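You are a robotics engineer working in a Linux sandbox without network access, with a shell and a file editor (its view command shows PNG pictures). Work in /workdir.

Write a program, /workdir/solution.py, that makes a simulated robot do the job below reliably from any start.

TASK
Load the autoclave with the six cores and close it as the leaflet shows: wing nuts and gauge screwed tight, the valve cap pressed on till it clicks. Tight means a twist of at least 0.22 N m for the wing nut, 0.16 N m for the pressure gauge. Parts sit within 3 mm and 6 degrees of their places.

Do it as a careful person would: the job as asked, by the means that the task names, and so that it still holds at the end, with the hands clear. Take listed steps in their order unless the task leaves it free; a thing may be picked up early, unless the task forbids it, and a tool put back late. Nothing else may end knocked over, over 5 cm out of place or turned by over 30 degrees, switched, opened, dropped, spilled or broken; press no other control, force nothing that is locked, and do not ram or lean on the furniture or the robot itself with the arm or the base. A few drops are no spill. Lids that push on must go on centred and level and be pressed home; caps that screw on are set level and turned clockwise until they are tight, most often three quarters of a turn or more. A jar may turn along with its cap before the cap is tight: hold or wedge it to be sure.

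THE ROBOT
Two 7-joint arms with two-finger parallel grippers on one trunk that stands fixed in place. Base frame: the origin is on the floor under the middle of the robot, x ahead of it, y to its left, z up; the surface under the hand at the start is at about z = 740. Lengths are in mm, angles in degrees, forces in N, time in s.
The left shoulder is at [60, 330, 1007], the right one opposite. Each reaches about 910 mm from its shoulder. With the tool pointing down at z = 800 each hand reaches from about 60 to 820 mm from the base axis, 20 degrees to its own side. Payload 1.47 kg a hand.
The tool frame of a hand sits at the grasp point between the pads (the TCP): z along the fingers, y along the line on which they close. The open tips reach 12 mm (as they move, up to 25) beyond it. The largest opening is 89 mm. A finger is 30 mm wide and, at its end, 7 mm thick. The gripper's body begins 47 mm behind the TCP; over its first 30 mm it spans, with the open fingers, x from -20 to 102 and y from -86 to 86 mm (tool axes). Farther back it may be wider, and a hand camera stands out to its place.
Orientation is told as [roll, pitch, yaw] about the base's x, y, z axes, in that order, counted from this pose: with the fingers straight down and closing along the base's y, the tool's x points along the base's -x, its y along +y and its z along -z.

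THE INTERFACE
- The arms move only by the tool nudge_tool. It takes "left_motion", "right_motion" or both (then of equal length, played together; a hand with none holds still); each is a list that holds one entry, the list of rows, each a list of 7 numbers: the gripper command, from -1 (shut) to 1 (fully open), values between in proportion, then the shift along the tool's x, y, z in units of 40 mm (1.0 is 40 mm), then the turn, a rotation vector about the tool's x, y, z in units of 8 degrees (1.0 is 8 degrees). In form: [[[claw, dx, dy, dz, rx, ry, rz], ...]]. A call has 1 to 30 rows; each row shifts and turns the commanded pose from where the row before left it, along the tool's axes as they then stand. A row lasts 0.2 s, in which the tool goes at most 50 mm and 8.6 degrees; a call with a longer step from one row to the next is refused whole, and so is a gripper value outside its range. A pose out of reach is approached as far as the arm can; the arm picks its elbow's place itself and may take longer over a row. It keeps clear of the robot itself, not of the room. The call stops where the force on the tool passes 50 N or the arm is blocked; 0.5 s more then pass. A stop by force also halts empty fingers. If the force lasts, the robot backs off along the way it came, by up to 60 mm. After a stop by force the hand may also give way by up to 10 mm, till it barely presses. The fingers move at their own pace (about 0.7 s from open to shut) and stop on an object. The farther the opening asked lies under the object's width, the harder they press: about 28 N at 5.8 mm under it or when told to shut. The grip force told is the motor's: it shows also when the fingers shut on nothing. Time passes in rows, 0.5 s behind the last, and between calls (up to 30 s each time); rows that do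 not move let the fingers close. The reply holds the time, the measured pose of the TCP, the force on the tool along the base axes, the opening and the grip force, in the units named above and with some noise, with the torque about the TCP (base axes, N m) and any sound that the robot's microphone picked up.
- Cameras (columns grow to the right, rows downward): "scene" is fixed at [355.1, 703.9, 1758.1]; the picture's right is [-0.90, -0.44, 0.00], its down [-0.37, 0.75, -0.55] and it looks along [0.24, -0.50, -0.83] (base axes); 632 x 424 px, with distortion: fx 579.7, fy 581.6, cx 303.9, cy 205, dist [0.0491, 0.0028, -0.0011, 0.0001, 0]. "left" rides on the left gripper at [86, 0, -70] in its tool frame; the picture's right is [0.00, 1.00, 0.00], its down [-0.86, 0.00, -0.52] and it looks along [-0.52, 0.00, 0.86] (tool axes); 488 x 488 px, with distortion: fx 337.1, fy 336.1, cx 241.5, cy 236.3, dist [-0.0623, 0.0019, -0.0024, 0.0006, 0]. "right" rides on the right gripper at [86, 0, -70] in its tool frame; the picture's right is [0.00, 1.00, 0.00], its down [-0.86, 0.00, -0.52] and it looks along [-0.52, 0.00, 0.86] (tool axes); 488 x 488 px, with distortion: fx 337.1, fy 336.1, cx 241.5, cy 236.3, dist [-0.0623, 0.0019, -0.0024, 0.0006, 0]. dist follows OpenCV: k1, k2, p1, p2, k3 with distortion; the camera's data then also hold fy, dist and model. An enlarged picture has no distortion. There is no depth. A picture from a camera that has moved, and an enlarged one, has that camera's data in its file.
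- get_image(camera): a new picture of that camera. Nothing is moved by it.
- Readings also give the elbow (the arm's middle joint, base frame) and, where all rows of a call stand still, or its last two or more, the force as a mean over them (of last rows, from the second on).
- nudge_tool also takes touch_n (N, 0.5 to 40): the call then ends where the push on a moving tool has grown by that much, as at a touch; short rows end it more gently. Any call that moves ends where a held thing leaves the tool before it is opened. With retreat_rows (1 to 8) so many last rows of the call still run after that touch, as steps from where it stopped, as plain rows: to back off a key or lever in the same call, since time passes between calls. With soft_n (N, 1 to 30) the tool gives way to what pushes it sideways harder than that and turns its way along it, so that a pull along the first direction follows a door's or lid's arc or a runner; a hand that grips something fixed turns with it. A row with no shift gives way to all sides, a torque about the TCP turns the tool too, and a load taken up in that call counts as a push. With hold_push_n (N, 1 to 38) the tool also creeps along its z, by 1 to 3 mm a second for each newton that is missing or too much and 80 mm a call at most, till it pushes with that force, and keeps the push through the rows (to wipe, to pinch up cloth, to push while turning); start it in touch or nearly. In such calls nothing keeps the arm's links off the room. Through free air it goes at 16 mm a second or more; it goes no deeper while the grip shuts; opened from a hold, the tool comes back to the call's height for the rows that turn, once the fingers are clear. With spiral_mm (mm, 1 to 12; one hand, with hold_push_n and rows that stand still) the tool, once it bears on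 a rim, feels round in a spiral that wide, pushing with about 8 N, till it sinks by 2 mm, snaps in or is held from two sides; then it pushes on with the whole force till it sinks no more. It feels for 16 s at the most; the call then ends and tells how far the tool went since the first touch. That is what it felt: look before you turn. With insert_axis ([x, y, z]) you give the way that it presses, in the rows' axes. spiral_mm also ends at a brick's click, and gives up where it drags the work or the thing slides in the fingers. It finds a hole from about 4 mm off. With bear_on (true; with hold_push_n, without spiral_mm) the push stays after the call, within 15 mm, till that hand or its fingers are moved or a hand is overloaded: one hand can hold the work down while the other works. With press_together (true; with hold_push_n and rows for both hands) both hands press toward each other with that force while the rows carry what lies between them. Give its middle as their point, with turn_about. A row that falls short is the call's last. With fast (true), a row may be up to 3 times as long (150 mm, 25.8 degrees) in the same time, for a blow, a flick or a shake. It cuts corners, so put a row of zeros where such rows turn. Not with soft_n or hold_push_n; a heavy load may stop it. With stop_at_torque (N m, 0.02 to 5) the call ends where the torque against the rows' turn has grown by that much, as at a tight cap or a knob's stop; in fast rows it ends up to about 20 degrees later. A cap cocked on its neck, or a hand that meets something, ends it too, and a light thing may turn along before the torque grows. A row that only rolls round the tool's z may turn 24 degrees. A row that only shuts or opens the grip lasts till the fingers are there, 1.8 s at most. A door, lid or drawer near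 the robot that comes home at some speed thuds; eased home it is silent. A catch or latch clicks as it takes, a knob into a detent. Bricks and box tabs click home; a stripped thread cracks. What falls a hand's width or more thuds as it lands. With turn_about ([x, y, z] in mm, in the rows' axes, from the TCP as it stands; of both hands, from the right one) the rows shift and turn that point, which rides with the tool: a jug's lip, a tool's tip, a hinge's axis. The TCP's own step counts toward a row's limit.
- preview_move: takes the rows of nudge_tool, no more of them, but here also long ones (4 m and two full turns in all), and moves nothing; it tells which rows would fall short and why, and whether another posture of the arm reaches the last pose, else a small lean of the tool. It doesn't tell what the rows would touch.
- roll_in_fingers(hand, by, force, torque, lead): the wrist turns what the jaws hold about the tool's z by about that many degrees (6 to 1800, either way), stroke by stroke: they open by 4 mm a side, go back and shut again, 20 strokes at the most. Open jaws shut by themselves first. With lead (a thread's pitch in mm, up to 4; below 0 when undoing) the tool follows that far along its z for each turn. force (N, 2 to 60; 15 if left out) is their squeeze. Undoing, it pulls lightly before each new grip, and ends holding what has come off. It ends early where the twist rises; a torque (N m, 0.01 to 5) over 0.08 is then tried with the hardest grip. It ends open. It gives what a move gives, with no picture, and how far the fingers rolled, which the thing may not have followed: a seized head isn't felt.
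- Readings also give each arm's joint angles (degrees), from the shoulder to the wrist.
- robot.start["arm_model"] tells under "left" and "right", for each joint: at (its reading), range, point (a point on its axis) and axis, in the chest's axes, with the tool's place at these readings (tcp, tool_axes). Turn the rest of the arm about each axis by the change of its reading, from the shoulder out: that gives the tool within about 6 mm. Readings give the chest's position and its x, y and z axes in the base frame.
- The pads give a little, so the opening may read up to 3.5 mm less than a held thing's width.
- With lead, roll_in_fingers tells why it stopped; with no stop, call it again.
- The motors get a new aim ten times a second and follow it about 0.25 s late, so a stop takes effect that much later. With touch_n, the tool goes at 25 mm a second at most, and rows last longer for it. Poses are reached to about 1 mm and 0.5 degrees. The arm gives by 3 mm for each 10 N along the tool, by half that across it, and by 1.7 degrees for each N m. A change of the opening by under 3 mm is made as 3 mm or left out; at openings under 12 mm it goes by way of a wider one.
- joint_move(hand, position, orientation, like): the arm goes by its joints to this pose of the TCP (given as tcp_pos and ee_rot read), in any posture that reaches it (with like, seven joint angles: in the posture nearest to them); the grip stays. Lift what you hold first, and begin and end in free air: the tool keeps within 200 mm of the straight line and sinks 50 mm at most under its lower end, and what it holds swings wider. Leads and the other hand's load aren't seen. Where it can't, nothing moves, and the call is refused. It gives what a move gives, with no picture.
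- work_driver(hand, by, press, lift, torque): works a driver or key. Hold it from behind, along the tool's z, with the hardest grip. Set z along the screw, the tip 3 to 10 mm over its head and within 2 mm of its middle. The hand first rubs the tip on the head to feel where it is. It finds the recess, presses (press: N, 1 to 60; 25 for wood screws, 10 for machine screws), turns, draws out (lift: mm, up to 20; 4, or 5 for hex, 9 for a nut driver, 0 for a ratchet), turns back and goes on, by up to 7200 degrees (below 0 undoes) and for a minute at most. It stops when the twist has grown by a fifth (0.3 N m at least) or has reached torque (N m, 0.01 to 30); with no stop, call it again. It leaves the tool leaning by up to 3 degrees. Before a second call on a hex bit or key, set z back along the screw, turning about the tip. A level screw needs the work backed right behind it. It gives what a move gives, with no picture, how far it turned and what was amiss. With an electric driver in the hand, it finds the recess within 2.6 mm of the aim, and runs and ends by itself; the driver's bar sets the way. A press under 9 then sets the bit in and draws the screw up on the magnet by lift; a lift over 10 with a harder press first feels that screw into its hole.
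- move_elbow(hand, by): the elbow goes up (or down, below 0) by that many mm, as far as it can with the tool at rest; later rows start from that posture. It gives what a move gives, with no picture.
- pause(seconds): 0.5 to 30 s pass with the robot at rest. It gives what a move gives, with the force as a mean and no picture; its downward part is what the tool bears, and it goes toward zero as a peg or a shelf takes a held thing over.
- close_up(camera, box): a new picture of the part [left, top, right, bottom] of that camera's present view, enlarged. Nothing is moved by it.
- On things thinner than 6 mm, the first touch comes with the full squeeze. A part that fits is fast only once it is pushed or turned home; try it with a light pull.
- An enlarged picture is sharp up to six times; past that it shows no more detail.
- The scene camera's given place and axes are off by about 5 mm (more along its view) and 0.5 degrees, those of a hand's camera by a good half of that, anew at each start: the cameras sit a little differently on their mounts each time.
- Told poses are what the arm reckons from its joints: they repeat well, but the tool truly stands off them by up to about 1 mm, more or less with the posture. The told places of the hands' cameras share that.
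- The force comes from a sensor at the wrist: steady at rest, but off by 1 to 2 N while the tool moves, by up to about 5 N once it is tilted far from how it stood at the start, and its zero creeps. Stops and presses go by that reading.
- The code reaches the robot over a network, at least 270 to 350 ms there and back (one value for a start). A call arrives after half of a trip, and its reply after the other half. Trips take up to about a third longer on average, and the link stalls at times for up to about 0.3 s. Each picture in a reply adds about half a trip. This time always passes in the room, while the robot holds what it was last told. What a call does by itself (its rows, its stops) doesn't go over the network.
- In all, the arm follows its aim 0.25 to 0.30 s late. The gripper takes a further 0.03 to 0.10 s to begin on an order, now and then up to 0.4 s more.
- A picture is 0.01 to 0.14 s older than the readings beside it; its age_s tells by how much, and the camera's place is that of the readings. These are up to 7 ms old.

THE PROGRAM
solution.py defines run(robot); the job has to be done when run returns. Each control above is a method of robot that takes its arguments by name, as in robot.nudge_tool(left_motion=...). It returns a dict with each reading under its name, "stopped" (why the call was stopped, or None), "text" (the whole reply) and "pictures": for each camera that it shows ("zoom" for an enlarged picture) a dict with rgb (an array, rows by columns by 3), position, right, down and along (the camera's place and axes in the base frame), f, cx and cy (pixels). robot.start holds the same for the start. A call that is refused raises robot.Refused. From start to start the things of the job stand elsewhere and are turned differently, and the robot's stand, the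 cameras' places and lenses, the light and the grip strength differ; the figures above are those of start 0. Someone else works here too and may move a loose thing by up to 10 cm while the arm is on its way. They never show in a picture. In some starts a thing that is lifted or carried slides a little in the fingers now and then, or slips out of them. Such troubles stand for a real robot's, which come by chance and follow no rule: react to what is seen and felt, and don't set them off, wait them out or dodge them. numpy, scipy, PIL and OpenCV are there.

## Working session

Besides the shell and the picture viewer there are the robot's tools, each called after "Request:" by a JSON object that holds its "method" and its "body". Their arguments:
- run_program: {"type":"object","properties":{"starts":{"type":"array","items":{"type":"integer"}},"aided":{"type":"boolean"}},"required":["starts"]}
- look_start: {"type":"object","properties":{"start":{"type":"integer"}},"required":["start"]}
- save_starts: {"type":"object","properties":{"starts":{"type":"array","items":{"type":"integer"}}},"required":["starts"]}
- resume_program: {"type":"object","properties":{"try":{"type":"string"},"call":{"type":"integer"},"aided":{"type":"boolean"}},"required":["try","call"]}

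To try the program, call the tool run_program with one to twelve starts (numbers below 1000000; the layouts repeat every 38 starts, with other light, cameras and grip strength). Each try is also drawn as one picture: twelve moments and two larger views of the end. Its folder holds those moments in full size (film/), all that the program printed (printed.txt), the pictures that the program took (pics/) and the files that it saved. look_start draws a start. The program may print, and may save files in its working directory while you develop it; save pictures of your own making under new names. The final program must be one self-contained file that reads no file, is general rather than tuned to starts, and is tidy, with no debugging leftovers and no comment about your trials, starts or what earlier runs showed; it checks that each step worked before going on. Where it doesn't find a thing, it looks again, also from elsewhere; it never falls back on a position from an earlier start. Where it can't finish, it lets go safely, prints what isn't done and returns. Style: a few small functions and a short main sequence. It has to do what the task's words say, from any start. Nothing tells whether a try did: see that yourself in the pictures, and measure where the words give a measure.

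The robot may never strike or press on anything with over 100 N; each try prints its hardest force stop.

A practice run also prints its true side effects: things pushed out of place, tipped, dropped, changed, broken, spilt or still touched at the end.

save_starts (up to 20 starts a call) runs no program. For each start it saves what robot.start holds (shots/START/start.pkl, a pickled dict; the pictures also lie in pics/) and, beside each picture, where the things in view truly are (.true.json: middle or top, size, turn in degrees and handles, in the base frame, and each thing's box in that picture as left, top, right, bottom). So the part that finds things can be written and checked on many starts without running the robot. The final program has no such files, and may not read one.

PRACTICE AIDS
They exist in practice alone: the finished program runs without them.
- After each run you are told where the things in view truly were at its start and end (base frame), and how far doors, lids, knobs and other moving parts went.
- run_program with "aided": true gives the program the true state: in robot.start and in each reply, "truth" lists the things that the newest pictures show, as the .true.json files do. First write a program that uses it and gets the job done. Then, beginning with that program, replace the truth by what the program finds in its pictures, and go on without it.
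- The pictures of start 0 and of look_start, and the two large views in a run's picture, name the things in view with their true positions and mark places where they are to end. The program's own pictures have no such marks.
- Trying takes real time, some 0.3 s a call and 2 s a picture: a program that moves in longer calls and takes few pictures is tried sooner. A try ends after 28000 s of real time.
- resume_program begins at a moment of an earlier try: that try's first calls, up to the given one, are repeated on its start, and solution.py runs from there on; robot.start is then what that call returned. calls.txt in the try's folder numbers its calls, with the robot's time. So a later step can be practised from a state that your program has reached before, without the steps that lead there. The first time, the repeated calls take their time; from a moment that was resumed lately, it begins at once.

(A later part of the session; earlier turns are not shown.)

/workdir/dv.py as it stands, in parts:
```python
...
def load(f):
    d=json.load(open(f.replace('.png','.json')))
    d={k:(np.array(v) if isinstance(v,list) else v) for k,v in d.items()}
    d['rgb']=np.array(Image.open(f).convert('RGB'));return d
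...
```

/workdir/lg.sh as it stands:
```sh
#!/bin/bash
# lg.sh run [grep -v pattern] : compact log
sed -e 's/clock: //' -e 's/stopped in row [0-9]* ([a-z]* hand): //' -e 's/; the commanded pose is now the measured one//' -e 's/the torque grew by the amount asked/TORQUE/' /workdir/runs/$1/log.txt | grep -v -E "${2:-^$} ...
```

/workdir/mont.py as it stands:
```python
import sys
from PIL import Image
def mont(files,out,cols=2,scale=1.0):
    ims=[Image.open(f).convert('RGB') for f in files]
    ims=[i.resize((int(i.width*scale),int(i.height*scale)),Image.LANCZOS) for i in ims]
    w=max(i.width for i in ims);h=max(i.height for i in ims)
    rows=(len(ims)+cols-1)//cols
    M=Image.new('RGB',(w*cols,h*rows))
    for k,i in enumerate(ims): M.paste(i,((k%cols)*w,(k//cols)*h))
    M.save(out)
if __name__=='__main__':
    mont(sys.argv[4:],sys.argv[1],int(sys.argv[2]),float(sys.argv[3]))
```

Request:
{"method": "run_program", "body": {"starts": [4,5]}}

```text
start 4: the program ran to its end; ended at 1285 s after 905 calls; force stops 0; side effects: none; picture: runs/031_start4/film.png
truly, at the start (base frame, mm): lower carrier middle [734.0, 130.0, 779.0], turned 94.0 degrees; core shelf middle [437.0, -22.0, 754.0], turned -176.0 degrees; concrete core middle [631.0, 469.0, 752.0], turned 84.0 degrees; concrete core middle [517.0, 169.0, 752.0], turned -22.0 degrees; concrete core middle [570.0, 371.0, 752.0], turned -156.0 degrees; concrete core middle [461.0, 332.0, 752.0], turned -83.0 degrees; concrete core middle [398.0, 169.0, 752.0], turned -60.0 degrees; concrete core middle [733.0, 215.0, 752.0], turned -30.0 degrees; red seal middle [712.0, 323.0, 744.0], turned -100.0 degrees; autoclave lid middle [668.0, -238.0, 760.0], turned -86.0 degrees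; thick washer middle [434.0, -145.0, 757.0], turned -92.0 degrees; thick washer middle [432.0, -194.0, 757.0], turned -92.0 degrees; thick washer middle [430.0, -244.0, 757.0], turned -92.0 degrees; thick washer middle [428.0, -294.0, 757.0], turned -92.0 degrees; wing nut middle [625.0, -113.0, 748.0], turned 47.0 degrees; wing nut middle [501.0, -375.0, 748.0], turned 129.0 degrees
truly, at the end (base frame, mm): lower carrier middle [596.0, 10.0, 799.0], turned -91.0 degrees; core shelf middle [437.0, -22.0, 754.0], turned -176.0 degrees; concrete core middle [631.0, 469.0, 752.0], turned 84.0 degrees; concrete core middle [581.0, -13.0, 776.0], turned -177.0 degrees; concrete core middle [583.0, 35.0, 776.0], turned 98.0 degrees; concrete core middle [461.0, 332.0, 752.0], turned -83.0 degrees; concrete core middle [400.0, 175.0, 752.0], turned -53.0 degrees; concrete core middle [623.0, 9.0, 776.0], turned -52.0 degrees; red seal middle [712.0, 323.0, 744.0], turned -100.0 degrees; autoclave lid middle [668.0, -238.0, 760.0], turned -86.0 degrees; thick washer middle [434.0, -145.0, 757.0], turned -92.0 degrees; thick washer middle [432.0, -194.0, 757.0], turned -92.0 degrees; thick washer middle [430.0, -244.0, 757.0], turned -92.0 degrees; thick washer middle [428.0, -294.0, 757.0], turned -92.0 degrees; wing nut middle [625.0, -113.0, 748.0], turned 47.0 degrees; wing nut middle [501.0, -375.0, 748.0], turned 129.0 degrees
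LOST the core does not go down

start 5: the program ran to its end; ended at 411 s after 251 calls; force stops 0; side effects: none; picture: runs/031_start5/film.png
truly, at the start (base frame, mm): lower carrier middle [642.0, 22.0, 779.0], turned -82.0 degrees; core shelf middle [412.0, 106.0, 754.0], turned 8.0 degrees; concrete core middle [358.0, 221.0, 752.0], turned 43.0 degrees; concrete core middle [609.0, 196.0, 752.0], turned 106.0 degrees; concrete core middle [300.0, -37.0, 752.0], turned -55.0 degrees; concrete core middle [307.0, 61.0, 752.0], turned -38.0 degrees; concrete core middle [452.0, 355.0, 752.0], turned 21.0 degrees; concrete core middle [557.0, 135.0, 752.0], turned -129.0 degrees; red seal middle [636.0, 346.0, 744.0], turned 72.0 degrees; autoclave lid middle [556.0, -285.0, 760.0], turned -147.0 degrees; thick washer middle [336.0, -215.0, 757.0], turned -101.0 degrees; thick washer middle [327.0, -265.0, 757.0], turned -101.0 degrees; thick washer middle [318.0, -314.0, 757.0], turned -101.0 degrees; thick washer middle [308.0, -363.0, 757.0], turned -101.0 degrees; wing nut middle [296.0, -130.0, 748.0], turned 92.0 degrees; wing nut middle [678.0, -335.0, 748.0], turned 82.0 degrees
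truly, at the end (base frame, mm): lower carrier middle [496.0, -91.0, 799.0], turned -88.0 degrees; core shelf middle [412.0, 106.0, 754.0], turned 8.0 degrees; concrete core middle [482.0, -116.0, 776.0], turned 22.0 degrees; concrete core middle [609.0, 196.0, 752.0], turned 106.0 degrees; concrete core middle [300.0, -37.0, 752.0], turned -55.0 degrees; concrete core middle [307.0, 61.0, 752.0], turned -38.0 degrees; concrete core middle [452.0, 355.0, 752.0], turned 21.0 degrees; concrete core middle [480.0, -67.0, 776.0], turned -59.0 degrees; red seal middle [636.0, 346.0, 744.0], turned 72.0 degrees; autoclave lid middle [556.0, -285.0, 760.0], turned -147.0 degrees; thick washer middle [336.0, -215.0, 757.0], turned -101.0 degrees; thick washer middle [327.0, -265.0, 757.0], turned -101.0 degrees; thick washer middle [318.0, -314.0, 757.0], turned -101.0 degrees; thick washer middle [308.0, -363.0, 757.0], turned -101.0 degrees; wing nut middle [296.0, -130.0, 748.0], turned 92.0 degrees; wing nut middle [678.0, -335.0, 748.0], turned 82.0 degrees
LOST the hand's move was cut short
```

```bash
cd /workdir && ./lg.sh 031_start4 'twist|hover|inspect|level|shut|calib' 210 | awk '$1>=100 && $1<=290' | head -90
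```

```text
 105   fit [517.3 169.5 739.6 sl0.9@-135 hx0.1] 0.75
 105 plan core left cost 5.07 of 128 direct tool [502.4 160.9 776.7 sl164.0@30 hx30.1] in part [17.1 0.0 37.1 sl164.0@180 hx-180.0]
 108     off [ 0.29  0.27 79.72]
 111     miss [-0.41  0.37  0.62]
 116     firm [6.2 -0.4 41.1 sl163.5@-2 hx-178.4] 0.73 slid [6.0 -0.5 40.8 sl162.7@-2 hx179.5] 0.82
 116   in hand [6.1 0.7 41.1 sl163.7@-1 hx-179.7] -> [6.2 -0.4 41.1 sl163.5@-2 hx-178.4] 0.73
 117   pot [598.5 10.3 840.4 sl0.1@-30 hx0.6] 0.88
 117     off [ 1.53 -0.1  74.71]
 118     off [ 0.53  0.3  74.21]
 119     off [-0.27 -0.6  74.51]
 122     miss [-0.27 -0.6  -0.59]
 122     off [-0.27 -0.6  18.56]
 123     off [ 0.13  0.4  18.96]
 125     miss [ 0.33 -0.2  14.76]
 125   set: rise 16.2 gap 11.8 part [584.2 -13.8 776.1 sl0.3@-92 hx61.5] goal [583.9 -13.9 764.4 sl0.0@-113 hx61.5] left [591.4 2.0 813.8 sl163.8@-115 hx-117.1] err [0. 0. 0.] w 27.6 F [1.6 0.3 0.8] T [-0.05  0
 133   pot [598.0 10.3 840.1 sl0.1@-14 hx0.6] 0.91
 133   check core [582.2 -11.9 764.1 sl1.5@-18 hx61.9] goal [583.5 -13.9 764.1 sl0.0@101 hx61.6] 0.63
 139   fit [732.8 215.4 739.6 sl1.0@-122 hx-1.9] 0.78
 139 plan core left cost 4.46 of 67 direct tool [719.6 208.3 778.4 sl170.0@28 hx28.1] in part [15.0 0.0 38.8 sl170.0@-180 hx-180.0]
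 142     off [-0.09  0.44 78.2 ]
 143     off [-0.39 -0.76 78.1 ]
 146     miss [0.21 0.34 0.5 ]
 151     firm [7.7 0.9 41.3 sl169.7@12 hx-179.9] 0.59 slid [7.8 1.3 42.0 sl172.6@6 hx-177.9] 0.68
 151   in hand [7.5 0.1 41.4 sl169.9@-0 hx179.6] -> [7.7 0.9 41.3 sl169.7@12 hx-179.9] 0.59
 152   pot [598.6 9.5 840.5 sl0.2@-11 hx0.6] 0.85
 152     off [-0.68 -0.68 77.02]
 153     off [-0.48 -0.48 77.02]
 154     off [ 0.82  0.02 77.42]
 157     miss [-0.88  0.22 -0.88]
 157     off [-0.88  0.22 16.01]
 159     miss [-0.48 -0.28 12.71]
 159   set: rise 13.9 gap 9.7 part [626.4 9.7 774.2 sl0.3@-74 hx-179.3] goal [626.9 9.7 764.5 sl0.1@19 hx-179.4] left [611.6 11.7 813.5 sl169.8@-10 hx1.1] err [0. 0. 0.] w 27.6 F [ 0.3 -0.5  0.7] T [0.04 0.09 0
 167   pot [597.7 9.9 839.7 sl0.2@-9 hx0.5] 0.91
 167   check core [625.2 9.6 764.2 sl3.3@147 hx-178.2] goal [626.0 10.0 763.7 sl0.1@28 hx-179.5] 0.75
 173   fit [569.7 370.8 739.9 sl0.9@-107 hx-0.9] 0.76
 173 plan core left cost 5.36 of 67 direct tool [582.8 378.1 778.7 sl170.0@-151 hx29.1] in part [-15.0 -0.0 38.8 sl170.0@-0 hx180.0]
 176     off [ 0.79  1.54 76.53]
 177     off [ 0.59 -0.36 76.33]
 178     off [-0.91 -0.56 76.43]
 181     miss [ 0.99  0.84 -0.07]
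 186     firm [-9.7 -0.2 41.1 sl170.1@171 hx175.6] 0.59 slid [-7.9 0.1 39.6 sl168.0@-177 hx178.8] 0.83
 186   in hand [-9.2 0.5 41.1 sl170.1@-179 hx179.8] -> [-7.9 0.1 39.6 sl168.0@-177 hx178.8] 0.83
 187   pot [599.1 9.8 840.3 sl0.2@-31 hx0.6] 0.85
 187     off [ 0.46  1.1  73.8 ]
 188     off [ 0.16  0.5  74.4 ]
 189     off [-0.74 -0.8  73.9 ]
 192     miss [-0.34 -0.5  -0.4 ]
 192     off [-0.34 -0.5  20.19]
 193     off [-0.04  1.   21.09]
 194     off [ 0.46 -0.6  19.89]
 196     miss [ 0.66  0.   15.49]
 196   set: rise 17.6 gap 12.5 part [585.5 34.9 776.8 sl0.1@64 hx110.8] goal [584.9 35.0 764.3 sl0.0@-72 hx110.6] left [590.5 19.9 813.9 sl168.1@107 hx-70.2] err [0. 0. 0.] w 28.1 F [ 1.3 -0.3  1.7] T [0.02 0.0
 204   pot [598.6 10.0 840.2 sl0.2@-36 hx0.5] 0.94
 204   check core [589.3 34.0 764.1 sl9.9@175 hx111.2] goal [584.5 35.2 764.2 sl0.0@-102 hx110.5] 0.61
 213   fit [398.5 169.0 739.8 sl1.0@-127 hx-0.9] 0.78
 213 plan core right cost 5.18 of 128 direct tool [402.1 154.5 778.6 sl170.0@104 hx104.1] in part [15.0 -0.0 38.8 sl170.0@180 hx180.0]
 218     off [-0.54  0.57 79.72]
 219     off [ 0.56  0.17 79.72]
 220     off [ 0.66 -0.03 79.72]
 223     miss [-0.64 -0.43 -0.18]
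 228     firm [8.5 0.1 40.5 sl169.8@2 hx179.0] 0.57 slid [8.2 0.1 40.3 sl168.7@2 hx-179.3] 0.73
 228   in hand [8.3 0.9 40.5 sl170.0@-1 hx180.0] -> [8.2 0.1 40.3 sl168.7@2 hx-179.3] 0.73
 229   pot [598.2 9.9 840.4 sl0.1@-31 hx0.2] 0.85
 229     off [-1.51 -0.36 73.41]
 230     off [-0.51  0.74 73.21]
 231     off [ 0.59 -0.06 73.51]
 234     miss [0.59 0.44 9.81]
 234   set: rise 17.9 gap 27.7 part [585.1 35.8 792.1 sl0.5@-160 hx-64.9] goal [584.2 35.3 764.5 sl0.0@-104 hx-64.8] right [591.5 21.3 830.1 sl168.8@112 hx115.9] err [0. 0. 0.] w 27.6 F [ 0.7 -0.5  1.1] T [0.06
 237     firm [7.8 0.4 40.3 sl168.6@-12 hx177.9] 0.53 slid [8.0 0.2 41.0 sl171.8@-10 hx179.3] 0.54
 237   in hand [8.2 0.1 40.3 sl168.7@2 hx-179.3] -> [7.8 0.4 40.3 sl168.6@-12 hx177.9] 0.53
 238   pot [598.6 9.5 840.3 sl0.1@-21 hx0.2] 0.77
 238     off [-1.78  0.12 14.79]
 239     off [-0.58 -0.48 14.99]
 240     off [ 0.72  0.12 15.19]
 243     miss [0.72 0.62 6.29]
 243   set: rise 17.9 gap 24.2 part [586.6 35.7 788.6 sl0.5@-81 hx-64.7] goal [584.6 34.8 764.3 sl0.0@111 hx-64.9] right [593.7 21.6 826.5 sl168.1@124 hx112.8] err [0. 0. 0.] w 27.6 F [0.5 0.  1.2] T [0.   0.06
 246     firm [7.8 0.2 40.3 sl168.6@-11 hx177.4] 0.51 slid [7.7 0.0 41.2 sl170.8@-9 hx179.7] 0.55
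 246   in hand [7.8 0.4 40.3 sl168.6@-12 hx177.9] -> [7.8 0.2 40.3 sl168.6@-11 hx177.4] 0.51
 247   pot [598.4 9.6 840.2 sl0.1@-9 hx0.1] 0.77
 247     off [ 2.33  0.06 10.86]
 248     off [ 0.03 -0.54 10.96]
 249     off [ 0.33  1.16 11.06]
 252     miss [ 0.83 -0.44  6.46]
 252   set: rise 17.9 gap 24.4 part [583.9 34.4 788.6 sl0.1@-14 hx-64.7] goal [584.5 34.8 764.2 sl0.0@89 hx-64.9] right [591.1 20.6 826.6 sl168.6@124 hx112.3] err [0. 0. 0.] w 27.6 F [0.5 0.1 1.1] T [-0.01  0.0
 255     firm [7.7 0.3 40.3 sl168.8@-10 hx176.5] 0.53 slid [7.2 -0.2 42.1 sl173.7@-0 hx179.8] 0.52
 255   in hand [7.8 0.2 40.3 sl168.6@-11 hx177.4] -> [7.7 0.3 40.3 sl168.8@-10 hx176.5] 0.53
 256   pot [598.7 9.6 840.5 sl0.1@-1 hx0.2] 0.75
 256     off [-1.89 -1.56 10.48]
 257     off [ 0.51 -0.06 10.68]
 260     miss [0.51 0.44 6.18]
```

```bash
cd /workdir && ./lg.sh 031_start5 'twist|hover|level|shut|calib|off|miss|firm|pot ' 290 | awk '$1>=100' | head -30
```

```text
 100   set: rise -3.0 gap 4.2 part [498.5 -89.6 764.3 sl0.3@-137 hx119.5] goal [496.8 -89.8 760.1 sl0.1@-24 hx119.7] left [498.0 -86.6 841.6 sl179.7@-133 hx-61.6] err [0. 0. 0.] w 8.0 F [ 0.2  0.  -2.7] T [-0.05 -0.03 -0.01] 157.4 TOUCH
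 103   in hand [2.8 0.6 77.3 sl179.4@74 hx178.9] -> [1.7 0.9 80.6 sl178.9@-180 hx179.6] 0.51
 108   set: rise -3.0 gap 0.4 part [495.6 -89.4 760.7 sl0.2@-31 hx119.8] goal [496.9 -89.7 760.4 sl0.2@-25 hx119.7] left [496.6 -89.0 841.3 sl178.7@124 hx-60.6] err [0. 0. 0.] w 8.0 F [ 0.2 -0.3 -2.6] T [0.02 0.01 0.01] 166.2 TOUCH
 116   check carrier [495.7 -88.7 760.2 sl0.3@155 hx121.4] goal [496.3 -89.2 760.3 sl0.1@-24 hx119.6] 0.82
 119 inspect core [555.61 136.54 752.  ] score 0.94 [555.6 135.5 740.0 sl0.0@0 hx0.0]
 122   fit [555.3 135.8 740.2 sl1.9@-80 hx2.0] 0.86
 122 plan core right cost 5.48 of 128 direct tool [542.6 127.8 779.0 sl170.0@32 hx32.0] in part [15.0 0.0 38.8 sl170.0@-180 hx-180.0]
 135   in hand [8.0 -0.9 41.2 sl170.2@1 hx-179.8] -> [7.7 0.7 41.4 sl168.9@-5 hx177.2] 0.77
 143   set: rise 18.6 gap 11.7 part [482.5 -65.9 775.7 sl0.3@44 hx-70.2] goal [482.9 -65.6 764.1 sl0.0@89 hx-70.2] right [487.1 -80.5 814.9 sl169.0@113 hx106.8] err [0. 0. 0.] w 28.1 F [0.3 0.4 1. ] T [-0.07 -0.04  0.  ] 230.2 TOUCH
 151   check core [480.6 -67.8 765.3 sl2.5@-151 hx-71.4] goal [481.9 -65.8 764.7 sl0.1@140 hx-70.0] 0.8
 156 inspect core [357.33 222.73 752.  ] score 0.93 [356.3 221.7 740.0 sl0.0@0 hx0.0]
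 159   fit [356.6 222.1 739.9 sl0.9@-101 hx-2.4] 0.78
 159 plan core left cost 4.96 of 128 direct tool [364.6 234.7 778.7 sl170.0@-122 hx-122.4] in part [15.0 0.0 38.8 sl170.0@180 hx180.0]
 170    !! the held thing left the tool
 170 BLOCKED left [452.0 101.3 868.3 sl170.4@-119 hx-120.2] err [0. 0. 0.] w 0.0 F [ 0.8 -0.4  0. ] T [ 0.07  0.13 -0.02] 277.7 the held thing left the tool
 171 TROUBLE the hand's move was cut short
 178 inspect core [451.9 101.2 868.6] score 0.66 [421.5 160.2 754.0 sl90.0@-30 hx60.0]
 181 inspect core [431.9 154.2 754. ] score 0.82 [432.9 154.2 740.0 sl0.0@0 hx0.0]
 184   fit [428.8 150.4 743.9 sl18.0@45 hx-2.9] 0.87
 184 plan core left cost 5.26 of 83 direct tool [441.1 172.8 776.7 sl152.8@-125 hx-103.6] in part [15.0 -0.0 38.8 sl170.0@-180 hx180.0]
 195   in hand [7.9 -0.2 41.4 sl170.0@0 hx179.8] -> [8.4 1.2 41.2 sl171.2@-1 hx178.0] 0.82
 203   set: rise 14.3 gap 7.6 part [483.6 -114.2 771.7 sl0.1@-72 hx62.6] goal [483.0 -114.4 764.1 sl0.1@177 hx62.6] left [491.7 -102.1 811.2 sl171.3@-119 hx-119.4] err [0. 0. 0.] w 27.5 F [-0.2  0.5  1.3] T [0.01 0.05 0.  ] 334.8 TOUCH
 211   check core [480.8 -115.5 764.9 sl1.1@125 hx61.6] goal [482.3 -113.9 764.2 sl0.1@-179 hx62.5] 0.8
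 214 inspect core [609.61 198.54 752.  ] score 0.94 [607.6 196.5 740.0 sl0.0@0 hx0.0]
 215 BLOCKED left [595.8 193.0 857.1 sl169.5@-50 hx-48.8] err [0. 0. 0.] w 88.7 F [ 0.3 -0.6 -0.3] T [0.1  0.03 0.01] 355.0 left hand out of reach, approached as far as the arm can: row 8 (row 8: joint 7 at its end (1 is at the shoulder); short by 5.0 mm and 7.0 degrees)
 215 TROUBLE the hand's move was cut short
 222 inspect core [595.8 193.  857.1] score 0.91 [608.8 197.0 740.0 sl0.0@0 hx0.0]
 223 BLOCKED left [591.0 189.3 858.7 sl169.9@-49 hx-49.8] err [0. 0. 0.] w 88.7 F [-0.1 -0.6  0.4] T [ 0.12 -0.01  0.02] 367.6 left hand out of reach, approached as far as the arm can: row 8 (row 8: joint 6, 7 at its end (1 is at the shoulder); short by 8.0 mm and 7.0 degrees)
 223 TROUBLE the hand's move was cut short
 230 inspect core [591.  189.3 858.7] score 0.91 [608.0 197.3 740.0 sl0.0@0 hx0.0]
```

```bash
cd /workdir && rm -f v/a.png; python3 mont.py v/a.png 3 0.66 runs/031_start4/0{133,167,204}_check_core.jpg runs/031_start5/*check_c*.jpg | tail -1; ./lg.sh 031_start5 'twist|hover|level|shut|calib|off|miss|firm|pot ' 420 | awk '$1>=223' | head -12; python3 - <<'EOF'
import pickle,json,glob,numpy as np
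s=pickle.load(open('shots/0/start.pkl','rb'));print(s['arm_model']['left']['range'])
for f in sorted(glob.glob('runs/031_start5/pics/*.json'))[-12:]:
    d=json.load(open(f));print(f[-18:],np.round(d['position']),np.round(d['right'],2),np.round(d['along'],2))
EOF
```

```text
 223 BLOCKED left [591.0 189.3 858.7 sl169.9@-49 hx-49.8] err [0. 0. 0.] w 88.7 F [-0.1 -0.6  0.4] T [ 0.12 -0.01  0.02] 367.6 left hand out of reach, approached as far as the arm can: row 8 (row 8: joint 6, 7 at its end (1 is at the shoulder); short by 8.0 mm and 7.0 degrees)
 223 TROUBLE the hand's move was cut short
 230 inspect core [591.  189.3 858.7] score 0.91 [608.0 197.3 740.0 sl0.0@0 hx0.0]
 231 BLOCKED left [589.4 188.8 858.9 sl170.2@-50 hx-50.2] err [0. 0. 0.] w 88.7 F [ 0.6 -0.4  0. ] T [0.08 0.08 0.  ] 380.4 left hand out of reach, approached as far as the arm can: row 8 (row 8: joint 6, 7 at its end (1 is at the shoulder); short by 7.0 mm and 7.0 degrees)
 231 TROUBLE the hand's move was cut short
 238 inspect core [589.4 188.8 858.9] score 0.91 [608.4 196.8 740.0 sl0.0@0 hx0.0]
 239 BLOCKED left [588.8 187.7 857.8 sl170.1@-51 hx-50.3] err [0. 0. 0.] w 88.7 F [ 0.  -0.5  0.1] T [0.08 0.   0.02] 393.1 left hand out of reach, approached as far as the arm can: row 8 (row 8: joint 7 at its end (1 is at the shoulder); short by 7.0 mm and 7.0 degrees)
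 239 TROUBLE the hand's move was cut short
 246 inspect core [588.8 187.7 857.8] score 0.89 [608.8 196.7 740.0 sl0.0@0 hx0.0]
 247 BLOCKED left [588.2 186.3 857.7 sl170.2@-51 hx-50.6] err [0. 0. 0.] w 88.7 F [-0.6 -0.7 -0.1] T [ 0.08 -0.07  0.03] 405.4 left hand out of reach, approached as far as the arm can: row 8 (row 8: joint 6, 7 at its end (1 is at the shoulder); short by 7.0 mm and 7.0 degrees)
 247 TROUBLE the hand's move was cut short
 251 LOST the hand's move was cut short
[[-175.0, 175.0], [-116.0, 118.0], [-175.0, 175.0], [-3.0, 181.0], [-175.0, 175.0], [-95.0, 178.0], [-175.0, 175.0]]
pics/215_zoom.json [431. 155. 979.] [-0.43 -0.9   0.  ] [-0.  0. -1.]
pics/218_zoom.json [442.  48. 918.] [-1.   -0.09  0.  ] [-0.05  0.57 -0.82]
pics/222_zoom.json [440. 124. 960.] [-0.94  0.3   0.15] [-0.11  0.13 -0.98]
pics/231_zoom.json [ 454. -165.  978.] [-0.89  0.46 -0.  ] [ 0.17  0.32 -0.93]
pics/232_zoom.json [ 454. -165.  978.] [-0.89  0.46 -0.  ] [ 0.17  0.32 -0.93]
pics/247_zoom.json [ 438.  -68. 1021.] [-0.73 -0.69  0.  ] [ 0.19 -0.2  -0.96]
pics/248_zoom.json [ 438.  -68. 1021.] [-0.73 -0.69  0.  ] [ 0.19 -0.2  -0.96]
pics/251_zoom.json [608. 200. 978.] [-0.23 -0.97  0.  ] [-0. -0. -1.]
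pics/260_zoom.json [596. 194. 979.] [-0.25 -0.97  0.  ] [-0.01 -0.   -1.  ]
pics/269_zoom.json [590. 190. 980.] [-0.25 -0.97  0.  ] [ 0. -0. -1.]
pics/277_zoom.json [588. 189. 979.] [-0.26 -0.97 -0.  ] [ 0.  0. -1.]
pics/286_zoom.json [588. 188. 978.] [-0.26 -0.97 -0.  ] [-0.  0. -1.]
```

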